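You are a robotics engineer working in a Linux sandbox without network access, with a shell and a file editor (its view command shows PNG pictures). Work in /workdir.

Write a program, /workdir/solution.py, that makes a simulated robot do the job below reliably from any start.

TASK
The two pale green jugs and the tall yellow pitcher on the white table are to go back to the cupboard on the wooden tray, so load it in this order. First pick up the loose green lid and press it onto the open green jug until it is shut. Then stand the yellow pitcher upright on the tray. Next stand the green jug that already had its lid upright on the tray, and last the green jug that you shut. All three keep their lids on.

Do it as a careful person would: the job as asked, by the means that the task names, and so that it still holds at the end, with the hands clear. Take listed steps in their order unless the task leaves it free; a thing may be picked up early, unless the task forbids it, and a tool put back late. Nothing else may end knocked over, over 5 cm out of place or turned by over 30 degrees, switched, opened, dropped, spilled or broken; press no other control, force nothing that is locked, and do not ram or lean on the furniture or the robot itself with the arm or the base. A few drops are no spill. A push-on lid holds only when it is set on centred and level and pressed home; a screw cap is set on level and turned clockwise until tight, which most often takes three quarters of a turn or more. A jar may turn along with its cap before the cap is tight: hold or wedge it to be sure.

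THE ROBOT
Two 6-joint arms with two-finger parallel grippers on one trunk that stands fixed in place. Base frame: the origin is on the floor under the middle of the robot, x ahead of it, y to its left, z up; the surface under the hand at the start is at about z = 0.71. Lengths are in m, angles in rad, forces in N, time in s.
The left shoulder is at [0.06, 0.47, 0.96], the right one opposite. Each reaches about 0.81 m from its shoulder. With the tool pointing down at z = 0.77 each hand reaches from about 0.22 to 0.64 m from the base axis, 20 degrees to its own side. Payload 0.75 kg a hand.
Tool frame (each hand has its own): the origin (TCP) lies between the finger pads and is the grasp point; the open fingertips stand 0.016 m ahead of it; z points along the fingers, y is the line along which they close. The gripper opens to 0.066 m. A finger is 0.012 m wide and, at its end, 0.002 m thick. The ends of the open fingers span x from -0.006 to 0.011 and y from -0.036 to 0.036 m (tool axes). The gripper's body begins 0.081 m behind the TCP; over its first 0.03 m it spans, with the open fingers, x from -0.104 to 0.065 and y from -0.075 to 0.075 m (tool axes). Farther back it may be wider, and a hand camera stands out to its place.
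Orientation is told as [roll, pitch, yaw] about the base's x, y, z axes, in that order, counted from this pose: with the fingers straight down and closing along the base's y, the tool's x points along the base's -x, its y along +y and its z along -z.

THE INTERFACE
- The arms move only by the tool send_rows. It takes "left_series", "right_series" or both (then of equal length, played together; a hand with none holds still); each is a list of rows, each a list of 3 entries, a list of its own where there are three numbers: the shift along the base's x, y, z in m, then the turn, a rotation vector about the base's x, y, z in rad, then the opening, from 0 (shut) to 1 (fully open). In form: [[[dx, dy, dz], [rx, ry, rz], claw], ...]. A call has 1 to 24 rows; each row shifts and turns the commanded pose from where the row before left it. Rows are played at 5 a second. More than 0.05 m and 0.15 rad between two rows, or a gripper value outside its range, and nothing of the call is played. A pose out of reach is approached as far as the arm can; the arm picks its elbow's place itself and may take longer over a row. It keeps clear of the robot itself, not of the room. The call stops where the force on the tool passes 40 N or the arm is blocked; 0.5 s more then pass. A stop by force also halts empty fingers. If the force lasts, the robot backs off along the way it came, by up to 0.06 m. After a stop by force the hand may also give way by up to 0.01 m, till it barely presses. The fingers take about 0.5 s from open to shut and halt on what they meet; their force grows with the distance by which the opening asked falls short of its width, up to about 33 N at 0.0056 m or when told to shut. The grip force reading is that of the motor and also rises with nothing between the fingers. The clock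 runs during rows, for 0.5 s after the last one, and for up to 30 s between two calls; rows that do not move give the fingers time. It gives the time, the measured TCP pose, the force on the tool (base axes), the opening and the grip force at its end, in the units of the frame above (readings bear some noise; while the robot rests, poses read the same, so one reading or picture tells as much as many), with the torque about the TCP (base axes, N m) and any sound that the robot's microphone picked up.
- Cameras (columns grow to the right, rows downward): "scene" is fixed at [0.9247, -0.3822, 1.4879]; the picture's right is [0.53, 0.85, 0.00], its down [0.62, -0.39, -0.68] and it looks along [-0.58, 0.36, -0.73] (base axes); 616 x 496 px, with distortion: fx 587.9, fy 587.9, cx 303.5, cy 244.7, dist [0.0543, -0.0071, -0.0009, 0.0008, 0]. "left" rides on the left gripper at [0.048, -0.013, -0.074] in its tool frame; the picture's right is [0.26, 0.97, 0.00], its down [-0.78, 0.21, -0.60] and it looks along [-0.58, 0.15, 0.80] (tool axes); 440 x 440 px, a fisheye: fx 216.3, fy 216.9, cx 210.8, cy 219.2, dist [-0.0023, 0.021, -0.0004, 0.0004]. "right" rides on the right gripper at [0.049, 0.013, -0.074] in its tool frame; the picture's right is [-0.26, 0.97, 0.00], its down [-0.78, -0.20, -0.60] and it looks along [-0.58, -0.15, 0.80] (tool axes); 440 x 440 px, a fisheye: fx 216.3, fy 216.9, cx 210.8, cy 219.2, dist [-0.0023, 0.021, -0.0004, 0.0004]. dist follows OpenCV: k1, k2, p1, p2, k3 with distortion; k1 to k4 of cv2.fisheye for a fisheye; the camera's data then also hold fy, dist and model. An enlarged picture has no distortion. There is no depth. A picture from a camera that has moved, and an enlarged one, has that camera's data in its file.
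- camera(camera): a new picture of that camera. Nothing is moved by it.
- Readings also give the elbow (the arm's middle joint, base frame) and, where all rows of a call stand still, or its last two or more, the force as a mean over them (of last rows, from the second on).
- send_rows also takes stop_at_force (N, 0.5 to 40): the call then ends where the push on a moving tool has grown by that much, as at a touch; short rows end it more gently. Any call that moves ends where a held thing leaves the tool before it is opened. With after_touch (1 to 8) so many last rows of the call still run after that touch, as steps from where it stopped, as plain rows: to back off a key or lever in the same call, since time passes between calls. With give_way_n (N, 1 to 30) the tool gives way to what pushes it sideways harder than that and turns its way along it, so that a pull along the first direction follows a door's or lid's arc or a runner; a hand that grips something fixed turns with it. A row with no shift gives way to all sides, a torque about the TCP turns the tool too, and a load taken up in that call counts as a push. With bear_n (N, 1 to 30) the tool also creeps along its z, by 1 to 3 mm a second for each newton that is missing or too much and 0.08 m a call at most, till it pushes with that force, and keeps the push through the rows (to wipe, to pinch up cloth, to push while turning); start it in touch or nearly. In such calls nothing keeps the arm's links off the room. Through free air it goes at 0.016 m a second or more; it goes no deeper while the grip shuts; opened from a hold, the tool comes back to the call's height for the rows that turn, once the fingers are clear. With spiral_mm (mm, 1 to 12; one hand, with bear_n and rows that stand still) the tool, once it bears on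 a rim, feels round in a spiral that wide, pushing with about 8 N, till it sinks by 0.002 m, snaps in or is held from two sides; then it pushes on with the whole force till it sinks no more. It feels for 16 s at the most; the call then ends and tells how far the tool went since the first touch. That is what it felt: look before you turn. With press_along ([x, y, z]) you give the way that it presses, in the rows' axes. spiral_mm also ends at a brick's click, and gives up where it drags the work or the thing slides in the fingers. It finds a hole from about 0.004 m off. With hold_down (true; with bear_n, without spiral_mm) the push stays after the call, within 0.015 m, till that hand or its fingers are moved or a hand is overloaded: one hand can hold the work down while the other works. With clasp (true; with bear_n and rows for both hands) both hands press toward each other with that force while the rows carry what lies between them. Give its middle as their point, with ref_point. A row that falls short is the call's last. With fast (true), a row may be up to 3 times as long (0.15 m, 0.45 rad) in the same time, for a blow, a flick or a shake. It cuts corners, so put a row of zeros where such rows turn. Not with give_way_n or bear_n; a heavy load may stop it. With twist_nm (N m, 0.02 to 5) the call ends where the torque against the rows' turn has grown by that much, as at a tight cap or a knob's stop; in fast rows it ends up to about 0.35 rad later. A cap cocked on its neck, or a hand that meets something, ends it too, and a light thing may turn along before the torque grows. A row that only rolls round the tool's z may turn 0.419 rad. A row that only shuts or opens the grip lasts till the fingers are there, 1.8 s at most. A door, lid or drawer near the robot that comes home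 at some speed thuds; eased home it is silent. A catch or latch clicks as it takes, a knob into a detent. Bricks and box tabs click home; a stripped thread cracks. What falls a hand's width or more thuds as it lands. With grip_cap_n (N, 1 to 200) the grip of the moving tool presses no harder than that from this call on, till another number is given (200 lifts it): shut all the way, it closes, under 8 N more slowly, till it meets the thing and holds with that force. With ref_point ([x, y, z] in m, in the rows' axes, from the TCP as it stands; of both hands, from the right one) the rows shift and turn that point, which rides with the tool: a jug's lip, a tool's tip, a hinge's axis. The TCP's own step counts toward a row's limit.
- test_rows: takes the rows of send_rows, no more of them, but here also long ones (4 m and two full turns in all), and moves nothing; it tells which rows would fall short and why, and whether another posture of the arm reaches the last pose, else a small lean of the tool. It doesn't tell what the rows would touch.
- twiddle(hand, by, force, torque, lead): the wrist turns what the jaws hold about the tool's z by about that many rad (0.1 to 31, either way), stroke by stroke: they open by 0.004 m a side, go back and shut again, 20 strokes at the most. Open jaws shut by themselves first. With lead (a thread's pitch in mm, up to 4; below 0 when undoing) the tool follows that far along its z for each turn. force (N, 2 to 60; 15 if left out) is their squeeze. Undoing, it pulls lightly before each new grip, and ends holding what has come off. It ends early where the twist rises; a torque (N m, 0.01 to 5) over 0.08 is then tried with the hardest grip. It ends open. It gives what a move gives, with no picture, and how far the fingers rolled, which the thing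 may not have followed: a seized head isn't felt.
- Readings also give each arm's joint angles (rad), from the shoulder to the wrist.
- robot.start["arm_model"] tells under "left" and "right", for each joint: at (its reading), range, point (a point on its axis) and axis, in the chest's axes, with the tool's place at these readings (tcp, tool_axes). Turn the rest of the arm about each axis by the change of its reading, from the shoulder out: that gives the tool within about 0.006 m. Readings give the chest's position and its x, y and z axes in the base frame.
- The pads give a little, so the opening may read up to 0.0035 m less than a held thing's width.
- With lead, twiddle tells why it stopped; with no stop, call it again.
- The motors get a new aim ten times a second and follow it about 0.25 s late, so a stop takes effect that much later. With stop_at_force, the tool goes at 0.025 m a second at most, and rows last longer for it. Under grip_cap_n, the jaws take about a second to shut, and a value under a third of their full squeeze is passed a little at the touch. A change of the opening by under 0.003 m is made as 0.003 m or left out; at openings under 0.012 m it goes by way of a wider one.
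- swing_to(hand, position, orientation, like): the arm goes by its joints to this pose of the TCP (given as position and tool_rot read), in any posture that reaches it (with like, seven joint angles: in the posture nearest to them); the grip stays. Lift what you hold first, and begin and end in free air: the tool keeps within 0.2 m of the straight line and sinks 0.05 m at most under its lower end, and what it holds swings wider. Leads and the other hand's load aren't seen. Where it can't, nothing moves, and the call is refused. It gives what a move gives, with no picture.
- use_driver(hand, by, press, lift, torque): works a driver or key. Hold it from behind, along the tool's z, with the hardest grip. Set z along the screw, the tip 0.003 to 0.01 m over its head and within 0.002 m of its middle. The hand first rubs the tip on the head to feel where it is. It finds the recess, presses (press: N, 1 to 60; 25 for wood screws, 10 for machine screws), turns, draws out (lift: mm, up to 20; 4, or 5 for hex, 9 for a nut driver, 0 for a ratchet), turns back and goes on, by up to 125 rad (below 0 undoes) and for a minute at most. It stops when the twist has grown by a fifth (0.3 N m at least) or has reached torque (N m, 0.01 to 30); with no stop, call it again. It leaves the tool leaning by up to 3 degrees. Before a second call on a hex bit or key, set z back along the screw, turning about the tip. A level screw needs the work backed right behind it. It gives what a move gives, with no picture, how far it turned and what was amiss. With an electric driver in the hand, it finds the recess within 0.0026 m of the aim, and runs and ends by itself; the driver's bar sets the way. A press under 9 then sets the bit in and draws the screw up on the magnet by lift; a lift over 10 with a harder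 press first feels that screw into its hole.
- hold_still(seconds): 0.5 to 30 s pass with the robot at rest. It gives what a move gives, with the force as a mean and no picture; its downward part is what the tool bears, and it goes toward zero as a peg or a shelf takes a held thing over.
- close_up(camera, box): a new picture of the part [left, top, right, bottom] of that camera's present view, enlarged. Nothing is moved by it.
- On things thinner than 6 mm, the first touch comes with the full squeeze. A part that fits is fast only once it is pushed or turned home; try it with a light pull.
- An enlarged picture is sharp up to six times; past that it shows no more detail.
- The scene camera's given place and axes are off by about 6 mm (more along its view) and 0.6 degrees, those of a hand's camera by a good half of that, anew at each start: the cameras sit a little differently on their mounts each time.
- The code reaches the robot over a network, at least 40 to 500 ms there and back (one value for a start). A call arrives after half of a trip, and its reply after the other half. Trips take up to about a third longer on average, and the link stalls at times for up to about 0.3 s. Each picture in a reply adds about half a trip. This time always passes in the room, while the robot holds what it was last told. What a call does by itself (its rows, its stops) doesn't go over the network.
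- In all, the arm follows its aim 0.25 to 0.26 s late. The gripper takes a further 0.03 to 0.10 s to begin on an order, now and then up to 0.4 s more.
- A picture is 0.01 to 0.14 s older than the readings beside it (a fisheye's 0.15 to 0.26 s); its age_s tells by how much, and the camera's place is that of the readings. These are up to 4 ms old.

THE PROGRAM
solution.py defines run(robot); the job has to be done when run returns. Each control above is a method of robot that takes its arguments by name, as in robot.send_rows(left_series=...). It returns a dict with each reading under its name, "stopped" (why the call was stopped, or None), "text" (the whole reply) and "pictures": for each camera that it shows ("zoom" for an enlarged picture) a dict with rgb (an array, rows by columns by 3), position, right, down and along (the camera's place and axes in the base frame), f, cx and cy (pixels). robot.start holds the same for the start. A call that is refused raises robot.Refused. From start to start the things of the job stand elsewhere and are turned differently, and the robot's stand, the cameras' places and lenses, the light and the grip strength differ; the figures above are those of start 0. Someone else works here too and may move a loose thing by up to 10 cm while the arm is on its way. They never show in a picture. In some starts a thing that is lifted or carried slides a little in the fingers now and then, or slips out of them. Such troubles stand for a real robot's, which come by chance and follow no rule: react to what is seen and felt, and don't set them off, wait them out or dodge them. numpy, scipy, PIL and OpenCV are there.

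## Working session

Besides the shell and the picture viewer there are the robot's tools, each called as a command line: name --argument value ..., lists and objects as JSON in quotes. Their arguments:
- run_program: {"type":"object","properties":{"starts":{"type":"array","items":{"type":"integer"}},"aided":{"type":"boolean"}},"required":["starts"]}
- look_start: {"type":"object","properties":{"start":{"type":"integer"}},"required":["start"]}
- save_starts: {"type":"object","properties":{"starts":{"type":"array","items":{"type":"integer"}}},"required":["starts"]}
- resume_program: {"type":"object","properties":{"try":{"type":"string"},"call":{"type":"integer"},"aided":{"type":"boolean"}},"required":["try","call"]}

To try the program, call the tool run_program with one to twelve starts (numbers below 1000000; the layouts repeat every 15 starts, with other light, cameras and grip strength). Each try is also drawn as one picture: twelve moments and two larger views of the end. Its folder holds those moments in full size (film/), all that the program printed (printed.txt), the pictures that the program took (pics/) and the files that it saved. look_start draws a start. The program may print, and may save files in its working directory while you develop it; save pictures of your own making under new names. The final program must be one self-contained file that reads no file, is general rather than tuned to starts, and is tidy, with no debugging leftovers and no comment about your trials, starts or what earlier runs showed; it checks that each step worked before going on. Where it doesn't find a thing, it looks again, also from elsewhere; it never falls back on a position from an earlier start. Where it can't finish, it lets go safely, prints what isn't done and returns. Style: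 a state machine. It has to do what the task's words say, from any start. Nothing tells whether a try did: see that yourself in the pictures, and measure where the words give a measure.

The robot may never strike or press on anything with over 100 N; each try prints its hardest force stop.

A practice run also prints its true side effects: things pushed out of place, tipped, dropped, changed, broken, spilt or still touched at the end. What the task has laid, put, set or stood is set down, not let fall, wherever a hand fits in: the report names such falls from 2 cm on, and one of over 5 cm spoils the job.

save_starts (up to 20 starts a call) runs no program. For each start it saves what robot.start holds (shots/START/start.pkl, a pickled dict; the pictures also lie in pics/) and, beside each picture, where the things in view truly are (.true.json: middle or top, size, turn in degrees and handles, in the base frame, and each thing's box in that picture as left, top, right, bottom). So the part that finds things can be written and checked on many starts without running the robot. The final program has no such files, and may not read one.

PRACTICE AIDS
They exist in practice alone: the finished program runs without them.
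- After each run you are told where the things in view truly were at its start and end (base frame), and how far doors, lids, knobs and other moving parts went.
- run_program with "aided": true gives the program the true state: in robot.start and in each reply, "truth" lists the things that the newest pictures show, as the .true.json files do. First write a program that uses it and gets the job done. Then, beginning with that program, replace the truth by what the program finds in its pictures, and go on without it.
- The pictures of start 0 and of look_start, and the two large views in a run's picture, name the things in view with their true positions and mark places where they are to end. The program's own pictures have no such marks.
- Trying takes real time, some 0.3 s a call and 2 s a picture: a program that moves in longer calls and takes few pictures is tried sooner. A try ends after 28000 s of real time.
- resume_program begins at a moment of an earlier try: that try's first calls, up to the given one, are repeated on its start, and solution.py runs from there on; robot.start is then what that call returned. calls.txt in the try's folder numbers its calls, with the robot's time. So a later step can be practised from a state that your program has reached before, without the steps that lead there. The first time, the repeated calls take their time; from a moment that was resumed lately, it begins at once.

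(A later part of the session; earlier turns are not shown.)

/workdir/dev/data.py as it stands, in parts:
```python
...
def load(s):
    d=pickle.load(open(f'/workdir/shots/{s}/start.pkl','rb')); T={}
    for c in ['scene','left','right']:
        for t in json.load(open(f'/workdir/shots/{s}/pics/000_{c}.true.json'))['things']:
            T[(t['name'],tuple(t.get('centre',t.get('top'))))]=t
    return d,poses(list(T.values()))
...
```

```bash
cd /workdir/dev; cat p1_base.py shapes0.py see0.py; cat ../tmp/G.json
```

```text
import cv2
import numpy as np
from scipy.spatial.transform import Rotation

TABLE_Z = 0.71
UP = np.array([0.0, 0.0, 1.0])
DOWN = np.diag([-1.0, 1.0, -1.0])


# ---------------------------------------------------------------- geometry

def rot_y(a):
    c, s = np.cos(a), np.sin(a)
    return np.array([[c, 0, s], [0, 1, 0], [-s, 0, c]])


def rot_z(a):
    c, s = np.cos(a), np.sin(a)
    return np.array([[c, -s, 0], [s, c, 0], [0, 0, 1]])


def turn(vector):
    return Rotation.from_rotvec(vector).as_matrix()


def turn_vector(matrix):
    return Rotation.from_matrix(matrix).as_rotvec()


def wrap(a, period=2 * np.pi):
    return (a + period / 2) % period - period / 2


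def norm(v):
    return np.linalg.norm(v, axis=-1)


def unit(v):
    return v / (norm(v)[..., None] + 1e-12)


class Pose:
    """A rigid placement: position p and rotation matrix R."""

    def __init__(self, p=(0, 0, 0), R=np.eye(3)):
        self.p = np.array(p, float)
        self.R = np.array(R, float)

    @staticmethod
    def upright(x, y, z, yaw):
        return Pose((x, y, z), rot_z(yaw))

    def __matmul__(self, other):
        return Pose(self.p + self.R @ other.p, self.R @ other.R)

    def __call__(self, points):
        return np.asarray(points, float) @ self.R.T + self.p

    def inverse(self):
        return Pose(-self.R.T @ self.p, self.R.T)

    def shifted(self, shift):
        return Pose(self.p + shift, self.R)

    def nudged(self, step):
        """Shifted by step[:3] and turned about its own origin by step[3:]."""
        return Pose(self.p + step[:3], turn(step[3:]) @ self.R)

    def offset_from(self, other):
        """The step that nudges other onto this pose."""
        return np.r_[self.p - other.p, turn_vector(self.R @ other.R.T)]

    @property
    def yaw(self):
        return np.arctan2(self.R[1, 0] - self.R[0, 1], self.R[0, 0] + self.R[1, 1])

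    @property
    def tilt(self):
        return np.arccos(np.clip(self.R[2, 2], -1, 1))
class Part:
    """A convex piece of a thing, and the colour cue that marks its outline."""

    def __init__(self, vertices, cue):
        self.vertices = np.asarray(vertices, float)
        self.cue = cue


def lathe(*profile):
    a = np.linspace(0, 2 * np.pi, 60, endpoint=False)
    return np.vstack([np.c_[r * np.cos(a), r * np.sin(a), np.full(len(a), z)] for r, z in profile])


def slab(half_width, *outline):
    return np.array([(x, y, z) for x, z in outline for y in (-half_width, half_width)])

G=dict(tl=.2,tw=.14,bl=.198,bw=.138,th=.048,gy=.06,gh=.062,
       lr0=.047,lr1=.0495,lr2=.0525,lz2=.026,lz3=.030,lr4=.050,lz4=.033,
       jr0=.040,jr1=.044,jz1=.008,jr2=.050,jz2=.165,jrim=.0515,jrimz=.172,jw=.011,
       jht=.166,jhb=.157,jhc=.078,jho=.097,jhi=.089,jhz=.148,jhk=.105,jhko=.097,jhki=.089,jhe=.055,jheo=.089,jhei=.083,jwe=.009,
       pr0=.054,pr1=.058,pz1=.008,pr2=.066,pz2=.228,pl=.069,plz=.232,plz2=.237,pl3=.066,plz3=.241,pw=.012,
       pht=.220,phb=.208,phc=.098,pho=.118,phi=.106,phz=.198,phk=.115,phko=.115,phki=.104,phe=.06,pheo=.09,phei=.080,phez=.066,pfz=.043,pfz2=.052,psp=.075,pspz=.230)
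def build(g):
    S={}
    box=[(sx*a,sy*b,z) for sx in(-1,1) for sy in(-1,1) for a,b,z in((g['bl'],g['bw'],0),(g['tl'],g['tw'],g['th']))]
    S['tray']=[Part(box,'wood')]+[Part([(sx*x,sy*y,z) for x in(g['tl'],g['tl']-.011) for sy in(-1,1) for y,z in((g['tw'],g['th']),(g['gy'],g['gh']))],'wood') for sx in(-1,1)]
    def cap(z): return lathe((g['lr2'],z+g['lz2']),(g['lr2'],z+g['lz3']),(g['lr4'],z+g['lz4']))
    S['lid']=[Part(cap(0),'green'),Part(lathe((g['lr0'],0),(g['lr1'],g['lz2'])),'green')]
    body=[Part(lathe((g['jr0'],0),(g['jr1'],g['jz1']),(g['jr2'],g['jz2'])),'tint'),
          Part(slab(g['jw'],(.05,g['jht']),(g['jhc'],g['jht']),(g['jho'],g['jhz']),(g['jhi'],g['jhz']),(.05,g['jhb'])),'tint'),
          Part(slab(g['jw'],(g['jho'],g['jhz']),(g['jhi'],g['jhz']),(g['jhko'],g['jhk']),(g['jhki'],g['jhk'])),'tint'),
          Part(np.vstack([slab(g['jw'],(g['jhko'],g['jhk']),(g['jhki'],g['jhk'])),slab(g['jwe'],(g['jheo'],g['jhe']),(g['jhei'],g['jhe']))]),'tint')]
    S['open']=[Part(lathe((g['jrim'],g['jrimz'])),'rim')]+body
    S['shut']=[Part(cap(.147),'green')]+body
    w=g['pw']
    S['pitcher']=[Part(lathe((g['pl'],g['plz']),(g['pl'],g['plz2']),(g['pl3'],g['plz3'])),'yellow'),
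          Part(lathe((g['pr0'],0),(g['pr1'],g['pz1']),(g['pr2'],g['pz2'])),'yellow'),
          Part([(-g['psp'],0,g['pspz']),(-.062,.028,.231),(-.062,-.028,.231),(-.064,0,.19)],'yellow'),
          Part(slab(w,(.064,g['pht']),(g['phc'],g['pht']),(g['pho'],g['phz']),(g['phi'],g['phz']),(.064,g['phb'])),'yellow'),
          Part(slab(w,(g['pho'],g['phz']),(g['phi'],g['phz']),(g['phko'],g['phk']),(g['phki'],g['phk'])),'yellow'),
          Part(slab(w,(g['phko'],g['phk']),(g['phki'],g['phk']),(g['pheo'],g['phe']),(g['phei'],g['phez'])),'yellow'),
          Part(slab(w,(g['pheo'],g['phe']),(g['phei'],g['phez']),(.058,g['pfz']),(.058,g['pfz2'])),'yellow')]
    return S
SHAPES=build(G)
CUES = {  # weights on log R, G, B, and the step across an outline that counts as clear
    'wood': ((1.0, -1.0, 0.0), 0.15),
    'green': ((-1.0, 1.0, 0.0), 0.12),
    'yellow': ((-0.5, 1.0, -0.5), 0.15),
    'tint': ((-0.58, 1.0, -0.42), 0.04),
    'rim': ((-0.2, 0.9, -0.2), 0.04),
}


class View:
    """A picture and its camera. frame is the pose that the camera is fixed to."""

    def __init__(self, picture, frame=None):
        self.rgb = cv2.GaussianBlur(picture['rgb'].astype(np.float32), (0, 0), 0.6)
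        u, _, vt = np.linalg.svd(np.array([picture[k] for k in ('right', 'down', 'along')], float).T)
        camera = Pose(picture['position'], u @ vt)
        self.frame = camera if frame is None else frame
        self.mount = self.frame.inverse() @ camera
        self.focal = np.array([picture['f'], picture.get('fy', picture['f'])])
        self.centre = np.array([picture['cx'], picture['cy']])
        self.fisheye = picture.get('model') == 'fisheye'
        self.dist = picture.get('dist')
        self.size = np.array(self.rgb.shape[1::-1])
        self.on_hand = frame is not None

    @property
    def camera(self):
        return self.frame @ self.mount

    def project(self, points):
        """Pixels of points; those behind the camera land far outside the picture."""
        q = self.camera.inverse()(points)
        if self.fisheye:
            radius = norm(q[..., :2]) + 1e-12
            angle = np.arctan2(radius, q[..., 2])
            bent = angle * np.polyval([*self.dist[::-1], 1], angle ** 2)
            xy = q[..., :2] * (np.where(angle < 1.05, bent, 10 * angle) / radius)[..., None]
        else:
            xy = q[..., :2] / np.maximum(q[..., 2:], 1e-4)
            if self.dist is not None:
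                k1, k2, p1, p2, k3 = self.dist
                x, y = np.moveaxis(np.clip(xy, -1.5, 1.5), -1, 0)
                r2 = x * x + y * y
                gain = 1 + r2 * (k1 + r2 * (k2 + r2 * k3))
                xy = np.stack([x * gain + 2 * p1 * x * y + p2 * (r2 + 2 * x * x),
                               y * gain + 2 * p2 * x * y + p1 * (r2 + 2 * y * y)], -1)
        return xy * self.focal + self.centre

    def shows(self, pixels, margin=2):
        return np.all((pixels >= margin) & (pixels <= self.size - 1 - margin), axis=-1)

    def colours(self, pixels):
        flat = np.clip(pixels, -5, 2000).astype(np.float32).reshape(len(pixels), -1, 2)
        out = cv2.remap(self.rgb, flat, None, cv2.INTER_LINEAR, borderMode=cv2.BORDER_REPLICATE)
        return out.reshape(pixels.shape[:-1] + (3,))


def cue_value(colours, cue):
    return np.log(colours + 8.0) @ np.array(CUES[cue][0], np.float32)


def silhouette(vertices, eye):
    """Indices of a convex part's outline as seen from eye, and the inward normals of its sight cone."""
    rays = unit(vertices - eye)
    axis = unit(rays.mean(0))
    side = unit(np.cross(axis, [0.3, 0.9, 0.1]))
    depth = np.maximum(rays @ axis, 0.02)
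    flat = np.c_[rays @ side, rays @ np.cross(axis, side)] / depth[:, None]
    ring = cv2.convexHull((flat * 1000).astype(np.float32), returnPoints=False)[:, 0]
    walls = unit(np.cross(rays[ring], rays[np.roll(ring, -1)]))
    return ring, walls * np.sign(np.sum(walls @ axis))


class Outline:
    """Sample points on the visible outline of one part of a thing."""

    def __init__(self, name, cue, points, inward):
        self.name, self.cue, self.points, self.inward = name, cue, points, inward


def outlines(view, shapes, poses, spacing=5.0):
    """The outlines that the things would show in the view, less what they hide of each other."""
    eye = view.camera.p
    cones = []
    for name, pose in poses.items():
        for part in shapes[name]:
            vertices = pose(part.vertices)
            cones.append((name, part, vertices, *silhouette(vertices, eye)))
    found = []
    for name, part, vertices, ring, walls in cones:
        a, b = vertices[ring], vertices[np.roll(ring, -1)]
        along = np.r_[0, np.cumsum(norm(unit(a - eye) - unit(b - eye)) * view.focal[0])]
        at = np.arange(spacing / 2, along[-1], max(spacing, along[-1] / 200))
        edge = np.searchsorted(along, at) - 1
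        share = ((at - along[edge]) / np.diff(along)[edge])[:, None]
        points = a[edge] + (b[edge] - a[edge]) * share
        rays = unit(points - eye)
        keep = view.shows(view.project(points), 4)
        for other_name, other, other_vertices, _, other_walls in cones:
            if other is part and other_name == name:
                continue
            if other_name == name:
                hides = other.cue == part.cue or part.cue == 'tint'
            else:
                hides = norm(other_vertices.mean(0) - eye) < norm(points - eye) if other.cue != 'wood' else False
                hides = hides | (other.cue == 'wood' and part.cue == 'tint') | (other.cue == part.cue)
            keep &= ~(hides & ((rays @ other_walls.T).min(1) > -1.0 / view.focal[0]))
        if part.cue == 'rim':
            keep &= poses[name].inverse()(points)[:, 0] > -0.038
        if keep.any():
            found.append(Outline(name, part.cue, poses[name].inverse()(points[keep]), walls[edge[keep]]))
            found[-1].src=(shapes[name].index(part),ring[edge[keep]],np.roll(ring,-1)[edge[keep]],share[keep])
    return found


def edge_profiles(view, outline, pose, reach):
    """How much each step of a short line across the outline looks like that outline (0 to 1)."""
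    points = pose(outline.points)
    pixels = view.project(points)
    tangent = unit(view.project(points + 1e-4 * unit(np.cross(outline.inward, points - view.camera.p))) - pixels)
    normal = tangent[:, ::-1] * [1, -1]
    normal *= -np.sign(np.sum(normal * (view.project(points + 1e-4 * outline.inward) - pixels), 1))[:, None]
    per_metre = view.focal[0] / np.median(norm(points - view.camera.p))
    gap = int(max(2, round(0.002 * per_metre))) if outline.cue == 'rim' else 2
    steps = np.arange(-reach - gap - 1, reach + gap + 2)
    grid = pixels[:, None, None] + steps[:, None, None] * normal[:, None, None] \
        + np.array([-1.6, 0, 1.6])[:, None] * tangent[:, None, None]
    colours = view.colours(grid).mean(2)
    value = cue_value(colours, outline.cue)
    value = value[:, :-2] / 4 + value[:, 1:-1] / 2 + value[:, 2:] / 4
    inner, middle, outer = value[:, :-2 * gap], value[:, gap:-gap], value[:, 2 * gap:]
    if outline.cue == 'rim':
        step = middle - 0.7 * np.maximum(inner, outer) - 0.3 * np.minimum(inner, outer)
    else:
        step = inner - outer
    step = np.maximum(step, 0) / CUES[outline.cue][1]
    light = colours.max(2)
    darkest = np.minimum(light[:, :-2 * gap - 2], light[:, 2 * gap + 2:])
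    score = step ** 2 / (1 + step ** 2)
    if view.on_hand or outline.cue in ('tint', 'rim'):
        score *= np.clip((darkest - 22) / 12, 0, 1)
    return pixels, normal, score, colours[:, gap + 1:-gap - 1]


def match_edges(view, outline, pose, reach):
    """For each outline point: the picture's nearest clear edge, its normal, and a weight."""
    pixels, normal, score, colours = edge_profiles(view, outline, pose, reach + 4)
    steps = np.arange(-reach - 4, reach + 5)
    rows = np.arange(len(pixels))
    best = 4 + np.argmax((score * np.exp(-0.5 * (steps / (1.5 * reach)) ** 2))[:, 4:-4], 1)
    near = best[:, None] + np.arange(-4, 5)
    if outline.cue == 'rim':
        mass = score[rows[:, None], near] ** 2 + 1e-9
        offset = mass @ np.arange(-4, 5) / mass.sum(1)
    else:
        strip = colours[rows[:, None], near]
        inner, outer = strip[:, :2].mean(1), strip[:, -2:].mean(1)
        mix = np.einsum('nkc,nc->nk', strip - outer[:, None], inner - outer) / (norm(inner - outer)[:, None] ** 2 + 1)
        offset = np.clip(mix[:, 1:-1], -0.1, 1.1).sum(1) - 3.5
    return pixels + normal * (steps[best] + offset)[:, None], normal, score[rows, best]


def edge_terms(view, outline, pose, match, spread):
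    """Weighted residuals of the matches and their gradients by a shift of each point."""
    target, normal, score = match
    points = pose(outline.points)
    pixels = view.project(points)
    slope = np.stack([np.sum((view.project(points + 1e-5 * e) - pixels) * normal, 1) for e in np.eye(3)], 1) / 1e-5
    miss = np.sum((pixels - target) * normal, 1)
    sigma = np.hypot(0.5, norm(slope) * (0.0012 if outline.cue in ('tint', 'yellow') else 0.0004))
    weight = score ** 2 / (1 + (miss / (spread + sigma)) ** 2) ** 2 / sigma ** 2 * min(1, 25 / len(miss))
    return points, miss, slope, weight


def fit(views, view_sigmas, shapes, poses, sigmas, reaches=(12, 8, 5, 3, 3)):
    """Moves the views' frames and the things' poses, within their priors, onto the edges in the pictures.

    Views that share one frame object move together. Returns the new poses."""
    frames = list({id(v.frame): v.frame for v in views}.values())
    slot = [frames.index(v.frame) for v in views]
    names = list(poses)
    prior = frames + [poses[n] for n in names]
    state = list(prior)
    stiffness = np.concatenate([view_sigmas[slot.index(i)] for i in range(len(frames))]
                               + [sigmas[n] for n in names]) ** -2.0
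    for reach in reaches:
        now = dict(zip(names, state[len(frames):]))
        matches = [(view, i, o, match_edges(view, o, now[o.name], reach))
                   for view, i in zip(views, slot) for o in outlines(view, shapes, now)]
        for spread in (reach, reach / 2, reach / 4):
            normal_matrix = np.diag(stiffness)
            gradient = stiffness * np.concatenate([s.offset_from(p) for s, p in zip(state, prior)])
            for view, i, outline, match in matches:
                j = len(frames) + names.index(outline.name)
                points, miss, slope, weight = edge_terms(view, outline, state[j], match, spread)
                jac = np.c_[-slope, -np.cross(points - state[i].p, slope), slope, np.cross(points - state[j].p, slope)]
                at = np.r_[6 * i:6 * i + 6, 6 * j:6 * j + 6]
                normal_matrix[np.ix_(at, at)] += jac.T @ (jac * weight[:, None])
                gradient[at] += jac.T @ (weight * miss)
            steps = -np.linalg.solve(normal_matrix, gradient).reshape(-1, 6)
            state = [s.nudged(step) for s, step in zip(state, steps)]
            for view, i in zip(views, slot):
                view.frame = state[i]
    return dict(zip(names, state[len(frames):]))
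{"tl": 0.2, "tw": 0.14, "bl": 0.1991078990333363, "bw": 0.13815918314506018, "th": 0.043381945993149484, "gy": 0.06510270246993839, "gh": 0.062, "lr0": 0.04875677594879008, "lr1": 0.0495, "lr2": 0.051591184908973436, "lz2": 0.027906834971538792, "lz3": 0.0325, "lr4": 0.05175616804406978, "lz4": 0.03426935397044373, "jr0": 0.0387574777012719, "jr1": 0.040090554027853526, "jz1": 0.008, "jr2": 0.04994562460397883, "jz2": 0.165, "jrim": 0.05221195818577899, "jrimz": 0.17263806725393618, "jw": 0.010405918446436556, "jht": 0.1690059334311716, "jhb": 0.15401040668640023, "jhc": 0.08040900916713639, "jho": 0.09693153522586417, "jhi": 0.08723399890085065, "jhz": 0.15354835148999418, "jhk": 0.105, "jhko": 0.09721166059838204, "jhki": 0.0914090423329604, "jhe": 0.058715849838770075, "jheo": 0.09099996651477113, "jhei": 0.08410103797766395, "jwe": 0.0052531481315751275, "pr0": 0.04805325244524082, "pr1": 0.05477125322885851, "pz1": 0.008, "pr2": 0.06817712833092146, "pz2": 0.228, "pl": 0.06867356418466679, "plz": 0.232, "plz2": 0.2382413305018486, "pl3": 0.06596526054266527, "plz3": 0.2416945284760247, "pw": 0.010038760991031848, "pht": 0.22363329800568044, "phb": 0.21046487045123308, "phc": 0.10055844723057894, "pho": 0.11879334916811705, "phi": 0.10698752015591124, "phz": 0.20695782954996655, "phk": 0.115, "phko": 0.11304227885395482, "phki": 0.10449326205342473, "phe": 0.0677702417511334, "pheo": 0.08884740248708124, "phei": 0.08334168267025699, "phez": 0.06933624085397307, "pfz": 0.05048082226760631, "pfz2": 0.05414368939172194, "psp": 0.07707148813212004, "pspz": 0.23132319950659666}
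```

```bash
cd /workdir/dev; cat kin.py common.py lab.py data.py mk.sh wd.py
```

```text
import numpy as np
from scipy.spatial.transform import Rotation as Rot
DOWN=np.diag([-1.,1.,-1.])
def Rx(a): c,s=np.cos(a),np.sin(a); return np.array([[1,0,0],[0,c,-s],[0,s,c]])
def Ry(a): c,s=np.cos(a),np.sin(a); return np.array([[c,0,s],[0,1,0],[-s,0,c]])
def Rz(a): c,s=np.cos(a),np.sin(a); return np.array([[c,-s,0],[s,c,0],[0,0,1]])
def rpy2R(r): return Rot.from_euler('xyz',r).as_matrix()@DOWN
def R2rpy(R): return Rot.from_matrix(R@DOWN).as_euler('xyz')
def rv(R): return Rot.from_matrix(R).as_rotvec()
def ex(v): return Rot.from_rotvec(v).as_matrix()
def toolR(heading,lean,flip=False):
    R=Rz(heading)@Ry(-lean)@DOWN
    return R@Rz(np.pi) if flip else R
L1,L2,L3,OFF=0.3059,0.300,0.200,0.1974
LO=np.array([-3.054,-1.815,0.035,-3.054,-1.833,-3.054]); HI=np.array([3.054,1.2217,3.107,3.054,2.199,3.054])
def shoulder(h): return np.array([0.06,0.47 if h=='left' else -0.47,0.96])
def fk(h,q):
    s=-1 if h=='left' else 1
    A=Rz(s*q[0]); e=shoulder(h)+A@Ry(q[1]+OFF)[:,2]*L1
    B=A@Ry(q[1]+q[2]); w=e+B[:,2]*L2
    R=B@Rz(s*q[3])@Ry(q[4])@Rz(s*q[5])
    return w+R[:,2]*L3,R,e,w
def ik(h,p,R):
    s=-1 if h=='left' else 1
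    w=p-R[:,2]*L3-shoulder(h); r=np.hypot(w[0],w[1]); d=np.hypot(r,w[2])
    if d>L1+L2: return []
    a=np.arctan2(w[1],w[0]); el=np.arctan2(r,w[2])
    u=el-np.arccos((L1*L1+d*d-L2*L2)/(2*L1*d)); f=el+np.arccos((L2*L2+d*d-L1*L1)/(2*L2*d))
    M=(Rz(a)@Ry(f)).T@R; out=[]
    for g in(1,-1):
        q6=g*np.arccos(np.clip(M[2,2],-1,1)); q5=np.arctan2(g*M[1,2],g*M[0,2]); q7=np.arctan2(g*M[2,1],-g*M[2,0])
        q=np.array([s*a,u-OFF,f-u+OFF,s*q5,q6,s*q7])
        if np.all(q>=LO) and np.all(q<=HI): out.append(q)
    return out
FRIC=np.array([0.004,0.017,0.012,0.004,0.004,0.003])
def sag(h,q):
    return np.array([0,-0.008-0.022*np.sin(q[1]+OFF),-0.009,0,0,0])
def ik1(h,p,R,near):
    S=ik(h,p,R)
    return min(S,key=lambda x:np.abs(x-near).sum()) if S else None
class Arm:
    def __init__(s,bot,h): s.bot=bot; s.h=h; s.claw=1.0; s.fr=np.zeros(6); s.lag=None
    @property
    def p(s): return np.array(s.bot.last[s.h+'_position'])
    @property
    def R(s): return rpy2R(s.bot.last[s.h+'_tool_rot'])
    @property
    def q(s):
        q0=np.delete(s.bot.last[s.h+'_joint angles'],2); q=ik1(s.h,s.p,s.R,q0)
        return q if q is not None and np.abs(q-q0).max()<0.03 else q0
    @property
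    def F(s): return np.array(s.bot.last[s.h+'_force'])
    @property
    def w(s): return s.bot.last[s.h+'_gripper_width']
    def rows(s,rows,**k): return s.bot.call('send_rows',**{s.h+'_series':rows},**k)
    def follow(s,qs,**k):
        q=s.q; lag=sag(s.h,q)+s.fr if s.lag is None else s.lag
        p,R,_,_=fk(s.h,q+lag); rows=[]
        for qn in qs:
            s.fr=np.clip(s.fr+3*(qn-q),-FRIC,FRIC); q=qn
            pn,Rn,_,_=fk(s.h,q+sag(s.h,q)+s.fr); d=pn-p; r=rv(Rn@R.T); p,R=pn,Rn
            m=int(max(1,np.ceil(np.linalg.norm(d)/0.049),np.ceil(np.linalg.norm(r)/0.149)))
            rows+=[[list(d/m),list(r/m),s.claw]]*m
        s.lag=None
        for i in range(0,len(rows),24):
            o=s.rows(rows[i:i+24],**k)
            if o['stopped']: s.lag=np.zeros(6); s.fr=np.zeros(6); break
        return o
    def line(s,p,R,step):
        p0,R0,q=s.p,s.R,s.q; r=rv(R@R0.T); n=int(max(1,np.ceil(np.linalg.norm(p-p0)/step),np.ceil(np.linalg.norm(r)/(step*3)))); qs=[]
        for i in range(1,n+1):
            q=ik1(s.h,p0+(p-p0)*i/n,ex(r*i/n)@R0,q)
            if q is None: raise RuntimeError('out of reach %s'%(p0+(p-p0)*i/n))
            qs.append(q)
        return qs
    def goto(s,p,R=None,fix=2,tol=0.0015,step=0.035,claw=None,joint=False,**k):
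        R=s.R if R is None else R
        if claw is not None: s.claw=claw
        for i in range(1+fix):
            if joint and i==0:
                q0=s.q; q1=ik1(s.h,p,R,q0); n=int(np.abs(q1-q0).max()/0.1)+1; qs=[q0+(q1-q0)*(j+1)/n for j in range(n)]
            else: qs=s.line(p,R,step)
            o=s.follow(qs,**k)
            e=p-s.p; a=rv(R@s.R.T)
            s.bot.say('  goto err',np.round(e*1000,1),np.round(np.degrees(a),1),o['stopped'])
            if o['stopped'] or (np.linalg.norm(e)<tol and np.linalg.norm(a)<0.015): break
        return o
    def shift(s,d,**k): return s.goto(s.p+d,**k)
    def grip(s,c,n=1,**k):
        s.claw=c; return s.rows([[[0,0,0],[0,0,0],c]]*n,**k)
class Bot:
    def __init__(s,robot):
        s.robot=robot; s.last=dict(robot.start); s.log=[('start',{},robot.start)]; s.left=Arm(s,'left'); s.right=Arm(s,'right'); s.verbose=True
    def say(s,*a):
        if s.verbose: print(*a)
    def call(s,name,**k):
        o=getattr(s.robot,name)(**k); s.log.append((name,k,o))
        s.last.update({a:b for a,b in o.items()}); return o
    def truth(s,name,near):
        c=[t for t in s.last['truth'] if t['name']==name]
        return min(c,key=lambda t:np.linalg.norm(np.array(t['centre'])[:len(near)]-near))
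    def save(s):
        import pickle; pickle.dump(s.log,open('log.pkl','wb'))
np.set_printoptions(suppress=True,linewidth=200)
def run(robot):
    b=Bot(robot)
    try: main(b)
    finally: b.save()
def look(b,p,h,cam='scene'):
    c=Cam(b.robot.start['pictures']['scene']); u=c.project(p); h=h*c.f/np.linalg.norm(p-c.pos)
    return b.call('close_up',camera='scene',box=[int(max(0,u[0]-h)),int(max(0,u[1]-h)),int(min(616,u[0]+h)),int(min(496,u[1]+h))])
def st(b,a,tag,name,o=None,hand=True):
    if hand: b.call('camera',camera=a.h)
    look(b,a.p,0.2)
    t=b.truth(name,a.p); l=b.truth(name+' lid',a.p)
    print(tag,np.round(a.p,3),'w',a.w,'|',t['centre'],t['yaw'],t['tilt'],'lid',l['centre'],l['tilt'],(o['stopped'] or '')[:90] if o else '', (o or {}).get('heard',''))
def vessel(b,name,near):
    t=b.truth(name,near); y=np.radians(t['yaw']-90); h=np.array([np.cos(y),np.sin(y),0]); c=np.array(t['centre'])-(0.021 if name=='pitcher' else 0.0195)*h; c[2]=t['foot_top_z'][0]
    return c,h,y
Z=np.array([0,0,1.])
import sys,pickle,glob,time
sys.path.insert(0,'/workdir/dev')
import data
from mont import mont
def use(*files):
    g=sys._getframe(1).f_globals
    for f in files: exec(compile(open('/workdir/dev/'+f).read(),f,'exec'),g)
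    for k,v in g.items(): globals().setdefault(k,v)
    np.set_printoptions(suppress=True,linewidth=200,precision=4)
def truth_poses(things):
    return {k:Pose.upright(v[0],v[1],0.719 if k=='lid' else 0.71,v[2]) for k,v in data.poses(things).items()}
def read_pose(o,h): return Pose(o[h+'_position'],Rotation.from_euler('xyz',o[h+'_tool_rot']).as_matrix()@DOWN)
def draw(view,shapes,poses,scale=1,gain=1.5,match=False):
    im=cv2.resize(np.clip(view.rgb*gain,0,255).astype(np.uint8),None,fx=scale,fy=scale,interpolation=cv2.INTER_CUBIC)
    for o in outlines(view,shapes,poses):
        for p in view.project(poses[o.name](o.points)):
            cv2.circle(im,tuple(np.round(((p+.5)*scale-.5)*16).astype(int)),12,(255,0,0) if o.cue!='tint' else (0,0,255),-1,cv2.LINE_AA,4)
    return im
import pickle,json,numpy as np
def load(s):
    d=pickle.load(open(f'/workdir/shots/{s}/start.pkl','rb')); T={}
    for c in ['scene','left','right']:
        for t in json.load(open(f'/workdir/shots/{s}/pics/000_{c}.true.json'))['things']:
            T[(t['name'],tuple(t.get('centre',t.get('top'))))]=t
    return d,poses(list(T.values()))
def poses(things):
    o={}; lids=[t for t in things if t['name']=='jug lid']
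    for t in things:
        n=t['name']
        if n=='tray': continue
        y=np.radians(t['yaw']-90); h=np.array([np.cos(y),np.sin(y)]); c=np.array(t['centre'][:2])
        if n=='pitcher': o['pitcher']=np.r_[c-0.021*h,y]
        if n=='wooden tray': o['tray']=np.r_[c,np.radians(t['yaw'])]
        if n=='jug lid' and t['centre'][2]<0.8: o['lid']=np.r_[c,y]
        if n=='jug':
            c=c-0.0195*h
            shut=[l for l in lids if l['centre'][2]>0.85 and np.linalg.norm(l['centre'][:2]-c)<0.02]
            o['shut' if shut else 'open']=np.r_[c,y]
    return o
#!/bin/bash
# usage: mk.sh seconds files...
cd /workdir; w=$1; shift
( echo "WATCH=$w"; cat dev/wd.py; for f in "$@"; do cat dev/$f; echo; done ) > solution.py
python3 -m py_compile solution.py && echo built
import signal as _sig, threading as _thr, os as _os
def _late(*a): raise TimeoutError('practice watchdog')
_sig.signal(_sig.SIGALRM,_late); _sig.alarm(WATCH)
_t=_thr.Timer(WATCH+40,lambda:_os._exit(3)); _t.daemon=True; _t.start()
```

View /workdir/start0/pics/000_scene.png

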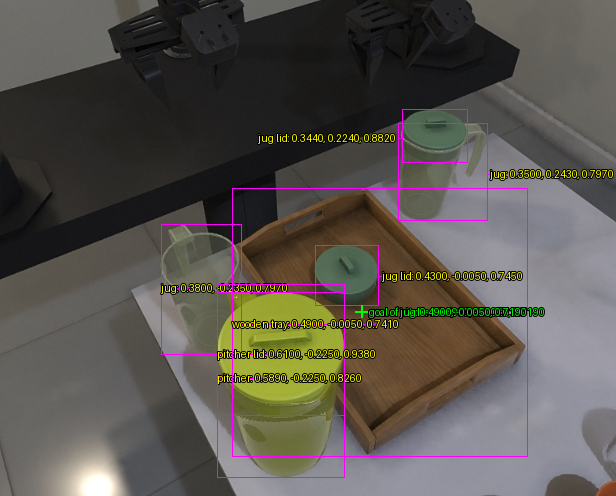

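```bash
cd /workdir; cat dev/mont.py dev/rect.py dev/an3.py dev/probe5.py dev/probe6.py dev/probe7.py; ls runs; python3 dev/mont.py tmp/m0.png 4 480 shots/{0,1,2,3,4,5,6,7,8,9,10,11,12,13,14}/pics/000_scene.png; python3 - <<'E'
import sys; sys.path.insert(0,'dev')
import data,numpy as np
np.set_printoptions(suppress=True,linewidth=200,precision=3)
for s in range(15):
    d,P=data.load(s)
    print(s,{k:np.r_[v[:2],np.degrees(v[2])].round(3).tolist() for k,v in P.items()})
E
```

```text
import sys, glob
from PIL import Image, ImageDraw
def mont(files,out,cols=3,size=None,labels=None):
    ims=[Image.open(f).convert('RGB') if isinstance(f,str) else Image.fromarray(f) for f in files]
    if size: ims=[i.resize((size,int(i.height*size/i.width)),Image.LANCZOS) for i in ims]
    w=max(i.width for i in ims); h=max(i.height for i in ims)
    W=Image.new('RGB',(w*min(cols,len(ims)),h*((len(ims)+cols-1)//cols)))
    for k,i in enumerate(ims):
        lab=labels[k] if labels else (files[k].split('/')[-1] if isinstance(files[k],str) else str(k))
        ImageDraw.Draw(i).text((4,4),lab,fill=(255,60,60))
        W.paste(i,(w*(k%cols),h*(k//cols)))
    W.save(out)
if __name__=='__main__':
    mont(sys.argv[4:],sys.argv[1],int(sys.argv[2]),int(sys.argv[3]) or None)
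import numpy as np, cv2
def rect(cam,origin,u,v,ur,vr,s=3000,grid=0.02,gain=2.0):
    us=np.arange(ur[0],ur[1],1/s); vs=np.arange(vr[1],vr[0],-1/s)
    U,V=np.meshgrid(us,vs)
    P=np.array(origin)+U[...,None]*np.array(u)+V[...,None]*np.array(v)
    px=cam.project(P).astype(np.float32)
    im=cv2.remap(cam.rgb,px[...,0],px[...,1],cv2.INTER_LINEAR)
    im=np.clip(im*gain,0,255).astype(np.uint8); o=im.copy()
    for g in np.arange(np.ceil(ur[0]/grid),ur[1]/grid)*grid:
        x=int(round((g-ur[0])*s)); cv2.line(o,(x,0),(x,o.shape[0]),(255,255,255),1)
    for g in np.arange(np.ceil(vr[0]/grid),vr[1]/grid)*grid:
        y=int(round((vr[1]-g)*s)); cv2.line(o,(0,y),(o.shape[1],y),(255,255,255),1)
    o=cv2.addWeighted(o,0.25,im,0.75,0)
    for g in np.arange(np.ceil(ur[0]/grid),ur[1]/grid)*grid:
        x=int(round((g-ur[0])*s)); cv2.putText(o,'%d'%round(g*1000),(x+1,o.shape[0]-4),0,0.35,(255,0,0))
    for g in np.arange(np.ceil(vr[0]/grid),vr[1]/grid)*grid:
        y=int(round((vr[1]-g)*s)); cv2.putText(o,'%d'%round(g*1000),(1,y-2),0,0.35,(255,0,0))
    return o
from lab import *
use('p1_base.py','shapes0.py','see0.py')
import json, kin
from scipy.optimize import least_squares
G.update(json.load(open('tmp/G.json'))); SHAPES=build(G)
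D={}
for r in ('runs/008_start0','runs/008_start17','runs/004_start0','runs/005_start0'):
    log=pickle.load(open(r+'/log.pkl','rb')); T=truth_poses(log[0][2]['truth']); sig={k:np.array([4e-4]*2+[1e-5]*3+[.005]) for k in T}; last=log[0][2]
    if '005' in r: T.pop('lid')
    for n,k,o in log:
        if 'time' in o: last=o
        for h in o.get('pictures',{}):
            if h not in('left','right'): continue
            f0=read_pose(last,h); v=View(o['pictures'][h],f0)
            T2=fit([v],[np.array([.008]*3+[.08]*3)],SHAPES,T,sig,(25,20,14,8,5,3))
            H=np.zeros((6,6)); n_ok=0
            for o_ in outlines(v,SHAPES,T2):
                m=match_edges(v,o_,T2[o_.name],2); P,miss,sl,w=edge_terms(v,o_,T2[o_.name],m,1); J=np.c_[sl,np.cross(P-v.frame.p,sl)]; H+=J.T@(J*w[:,None]); n_ok+=m[2].sum()
            if n_ok>60: D.setdefault((r.split('_')[1],h),[]).append((np.delete(last[h+'_joint angles'],2),v.frame.offset_from(f0),np.linalg.inv(H+np.eye(6)),f0))
def jac(h,q):
    f=lambda q:Pose(*kin.fk(h,q)[:2]); f0=f(q)
    return np.array([f(q+1e-5*e).offset_from(f0)/1e-5 for e in np.eye(6)]).T
def grav(h,q):
    def hs(q):
        p,R,e,w=kin.fk(h,q); return e[2]*1.0+w[2]*1.0+(w+R[:,2]*.1)[2]*1.0
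    return np.array([(hs(q+1e-5*e)-hs(q))/1e-5 for e in np.eye(6)])
for (s,h),rows in D.items():
  for model in (0,1,2):
    A=[];b=[];W=[]
    for q,d,C,f0 in rows:
        J=jac(h,q); M=np.zeros((6,6)); M[:3,:3]=f0.R; M[3:,3:]=f0.R
        g=grav(h,q)
        A.append(np.c_[J,M,(J*g)[:,[1,2,3,4]]*(model>0),np.eye(6)*(model>1)]); b.append(d); W.append(np.linalg.cholesky(np.linalg.inv(C+np.diag([1e-3]*3+[.004]*3)**2)).T)
    pr=np.array([.05]*6+[.003]*3+[.006]*3+[.05,.1,.3,.3]+[.004]*3+[.01]*3)
    f=least_squares(lambda x:np.r_[np.concatenate([w@(a@x-y) for a,y,w in zip(A,b,W)]),x/pr],np.zeros(22),loss='soft_l1')
    R=np.array([y-a@f.x for a,y in zip(A,b)])
    print(s,h,len(rows),'m',model,'cost %.0f'%f.cost,'med res mm',np.round(np.median(abs(R[:,:3]),0)*1000,1),'deg',np.round(np.degrees(np.median(abs(R[:,3:]),0)),2),'| x',np.round(f.x*1000).astype(int)[:12+4*(model>0)+6*(model>1)])
def run(robot):
    b=Bot(robot)
    try: main(b)
    finally: b.save()
def jmove(a,st,q1):
    q0=st['q']; n=int(max(1,np.ceil(np.abs(q1-q0).max()/0.06)))
    rows=[]
    for i in range(1,n+1):
        p,R,_,_=fk(a.h,q0+(q1-q0)*i/n)
        d=p-st['p']; r=rv(R@st['R'].T); m=int(max(1,np.ceil(np.linalg.norm(d)/0.049),np.ceil(np.linalg.norm(r)/0.149)))
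        rows+=[[list(d/m),list(r/m),1.0]]*m; st['p'],st['R']=p,R
    st['q']=q1
    while rows:
        o=a.rows(rows[:24]); rows=rows[24:]
        if o['stopped']: print(o['stopped']); sync(a,st); return
    a.bot.log.append(('cmd',{'h':a.h,'q':q1},o))
def sync(a,st):
    st['p'],st['R']=a.p,a.R; st['q']=min(ik(a.h,a.p,a.R),key=lambda x:np.abs(x-a.q).sum())
def main(b):
    rng=np.random.default_rng(int(b.last['left_position'][0]*1e4))
    S={}
    for a in(b.left,b.right):
        p=a.p+[0,0,0.04]; R=a.R
        o=b.call('swing_to',hand=a.h,position=list(p),orientation=list(R2rpy(R))); print(o['stopped'],o['time'],a.p-p)
        S[a.h]=dict(p=p,R=R,q=min(ik(a.h,p,R),key=lambda x:np.abs(x-a.q).sum()))
    park=np.array([-0.3,-0.6,1.8,0,1.7,0])
    for a in(b.left,b.right):
        st=S[a.h]; q=st['q'].copy(); q[1:]=park[1:]; jmove(a,st,q); jmove(a,st,park)
    b.call('camera',camera='scene')
    for a in(b.left,b.right):
        st=S[a.h]; sg=1 if a.h=='left' else -1
        for i in range(14):
            for _ in range(300):
                p=np.array([rng.uniform(0.3,0.65),sg*rng.uniform(-0.05,0.4),rng.uniform(1.03,1.15)])
                R=toolR(rng.uniform(-1.8,1.8),rng.uniform(-0.2,0.7))
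                s=[x for x in ik(a.h,p,R) if x[4]>0.3 and x[1]<1.1 and x[2]>0.3]
                if s and min(fk(a.h,st['q']+(s[0]-st['q'])*t)[0][2] for t in np.linspace(0.2,1,10))>1.02: break
            else: continue
            jmove(a,st,s[0]); b.call('camera',camera=a.h)
            for j in range(3):
                jmove(a,st,st['q']+rng.normal(0,1,6)*rng.choice([0.01,0.03]))
        jmove(a,st,park)
def main(b):
    a=b.right; mode=int(round(b.last['left_position'][0]*1e4))
    b.verbose=False
    c,h,y=vessel(b,'pitcher',[0.6,-0.2])
    mode={3372:0,3439:1}.get(mode,2); print('mode',mode)
    if mode==0: R=toolR(y+np.pi,0.0); g=c+h*0.108+Z*0.182; pre=g+Z*0.1
    if mode==1: R=toolR(y+np.radians(65)+np.pi,np.radians(20)); g=c+Z*0.258; pre=g+Z*0.04-R[:,2]*0.03
    if mode==2: R=toolR(y-np.pi/2,np.radians(55)); g=c+h*0.110+Z*0.175; pre=g-R[:,2]*0.07
    b.verbose=True
    a.goto(np.array([pre[0]-0.05,pre[1],1.06]),R,fix=0,joint=True,claw=0.7 if mode<2 else 0.55)
    a.goto(pre,R); st(b,a,'pre','pitcher')
    a.goto(g,R,step=0.02);b.verbose=False; st(b,a,'at','pitcher'); o=a.grip(0,2); st(b,a,'shut','pitcher',o)
    o=a.shift([0,0,0.02],step=0.01); st(b,a,'lift','pitcher',o,False)
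    o=a.shift([0,0,0.03],step=0.01); st(b,a,'lift','pitcher',o)
    o=b.call('hold_still',seconds=8); st(b,a,'held','pitcher',o,False)
    o=a.shift([-0.04,-0.05,0.0],fix=0);o=a.shift([0.04,0.05,0.0],fix=0); st(b,a,'moved','pitcher',o,False)
    a.goto(g,R,step=0.015); o=a.grip(0.6,2); st(b,a,'open','pitcher',o,False)
    a.goto(pre,R); st(b,a,'away','pitcher',o,False)
def main(b):
    park=np.array([-0.3,-0.6,1.8,0,1.7,0])
    for a in(b.left,b.right):
        q0=a.q; q=q0.copy(); q[1:]=park[1:]
        for q1 in (q,park):
            q0=a.q; n=int(np.abs(q1-q0).max()/0.1)+1; a.follow([q0+(q1-q0)*(j+1)/n for j in range(n)])
    b.call('camera',camera='scene')
    for t in b.last['truth']:
        if t['name'] in('jug','pitcher','wooden tray') or (t['name']=='jug lid' and t['centre'][2]<0.8):
            look(b,np.array(t['centre'])+[0,0,0.01],max(t['size'])*0.7)
002_start11
002_start12
002_start2
003_start12
003_start2
004_start0
005_start0
006_start0
007_start0
007_start17
007_start19
008_start0
008_start17
008_start19
009_start0
009_start14
009_start6
010_start16
010_start20
010_start22
010_start24
010_start26
010_start27
010_start28
010_start32
0 {'open': [0.4, -0.235, -180.0], 'pitcher': [0.61, -0.225, -180.0], 'shut': [0.345, 0.224, 74.0], 'lid': [0.43, -0.005, -180.0], 'tray': [0.49, -0.005, 0.0]}
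1 {'open': [0.45, -0.374, -180.0], 'pitcher': [0.66, -0.364, -180.0], 'shut': [0.391, 0.097, 56.0], 'lid': [0.48, -0.144, -180.0], 'tray': [0.54, -0.144, 0.0]}
2 {'open': [0.352, -0.154, -225.0], 'pitcher': [0.508, -0.296, -225.0], 'shut': [0.672, 0.258, -124.0], 'lid': [0.536, -0.013, -225.0], 'tray': [0.578, -0.055, -45.0]}
3 {'open': [0.45, -0.272, -180.0], 'pitcher': [0.66, -0.262, -180.0], 'shut': [0.41, 0.209, -195.0], 'lid': [0.48, -0.042, -180.0], 'tray': [0.54, -0.042, 0.0]}
4 {'open': [0.45, -0.328, -180.0], 'pitcher': [0.66, -0.318, -180.0], 'shut': [0.42, 0.241, -157.0], 'lid': [0.48, -0.098, -180.0], 'tray': [0.54, -0.098, 0.0]}
5 {'open': [0.45, -0.39, -180.0], 'pitcher': [0.66, -0.38, -180.0], 'shut': [0.41, 0.126, 53.0], 'lid': [0.48, -0.16, -180.0], 'tray': [0.54, -0.16, 0.0]}
6 {'open': [0.4, -0.237, -180.0], 'pitcher': [0.61, -0.227, -180.0], 'shut': [0.304, 0.26, 24.0], 'lid': [0.43, -0.007, -180.0], 'tray': [0.49, -0.007, 0.0]}
7 {'open': [0.316, -0.109, -225.0], 'pitcher': [0.471, -0.25, -225.0], 'shut': [0.596, 0.321, 39.0], 'lid': [0.499, 0.033, -225.0], 'tray': [0.542, -0.01, -45.0]}
8 {'open': [0.45, -0.334, -180.0], 'pitcher': [0.66, -0.324, -180.0], 'shut': [0.367, 0.217, 69.0], 'lid': [0.48, -0.104, -180.0], 'tray': [0.54, -0.104, 0.0]}
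9 {'open': [0.45, -0.394, -180.0], 'pitcher': [0.66, -0.384, -180.0], 'shut': [0.407, 0.122, -222.0], 'lid': [0.48, -0.164, -180.0], 'tray': [0.54, -0.164, 0.0]}
10 {'open': [0.45, -0.303, -180.0], 'pitcher': [0.66, -0.293, -180.0], 'shut': [0.4, 0.238, -136.0], 'lid': [0.48, -0.073, -180.0], 'tray': [0.54, -0.073, 0.0]}
11 {'open': [0.31, -0.115, -225.0], 'pitcher': [0.465, -0.256, -225.0], 'shut': [0.674, 0.325, 21.0], 'lid': [0.494, 0.027, -225.0], 'tray': [0.536, -0.016, -45.0]}
12 {'open': [0.45, -0.333, -180.0], 'pitcher': [0.66, -0.323, -180.0], 'shut': [0.411, 0.177, -82.0], 'lid': [0.48, -0.103, -180.0], 'tray': [0.54, -0.103, 0.0]}
13 {'open': [0.45, -0.298, -180.0], 'pitcher': [0.66, -0.288, -180.0], 'shut': [0.409, 0.22, -217.0], 'lid': [0.48, -0.068, -180.0], 'tray': [0.54, -0.068, 0.0]}
14 {'open': [0.4, -0.261, -180.0], 'pitcher': [0.61, -0.251, -180.0], 'shut': [0.355, 0.252, -44.0], 'lid': [0.43, -0.031, -180.0], 'tray': [0.49, -0.031, 0.0]}
```

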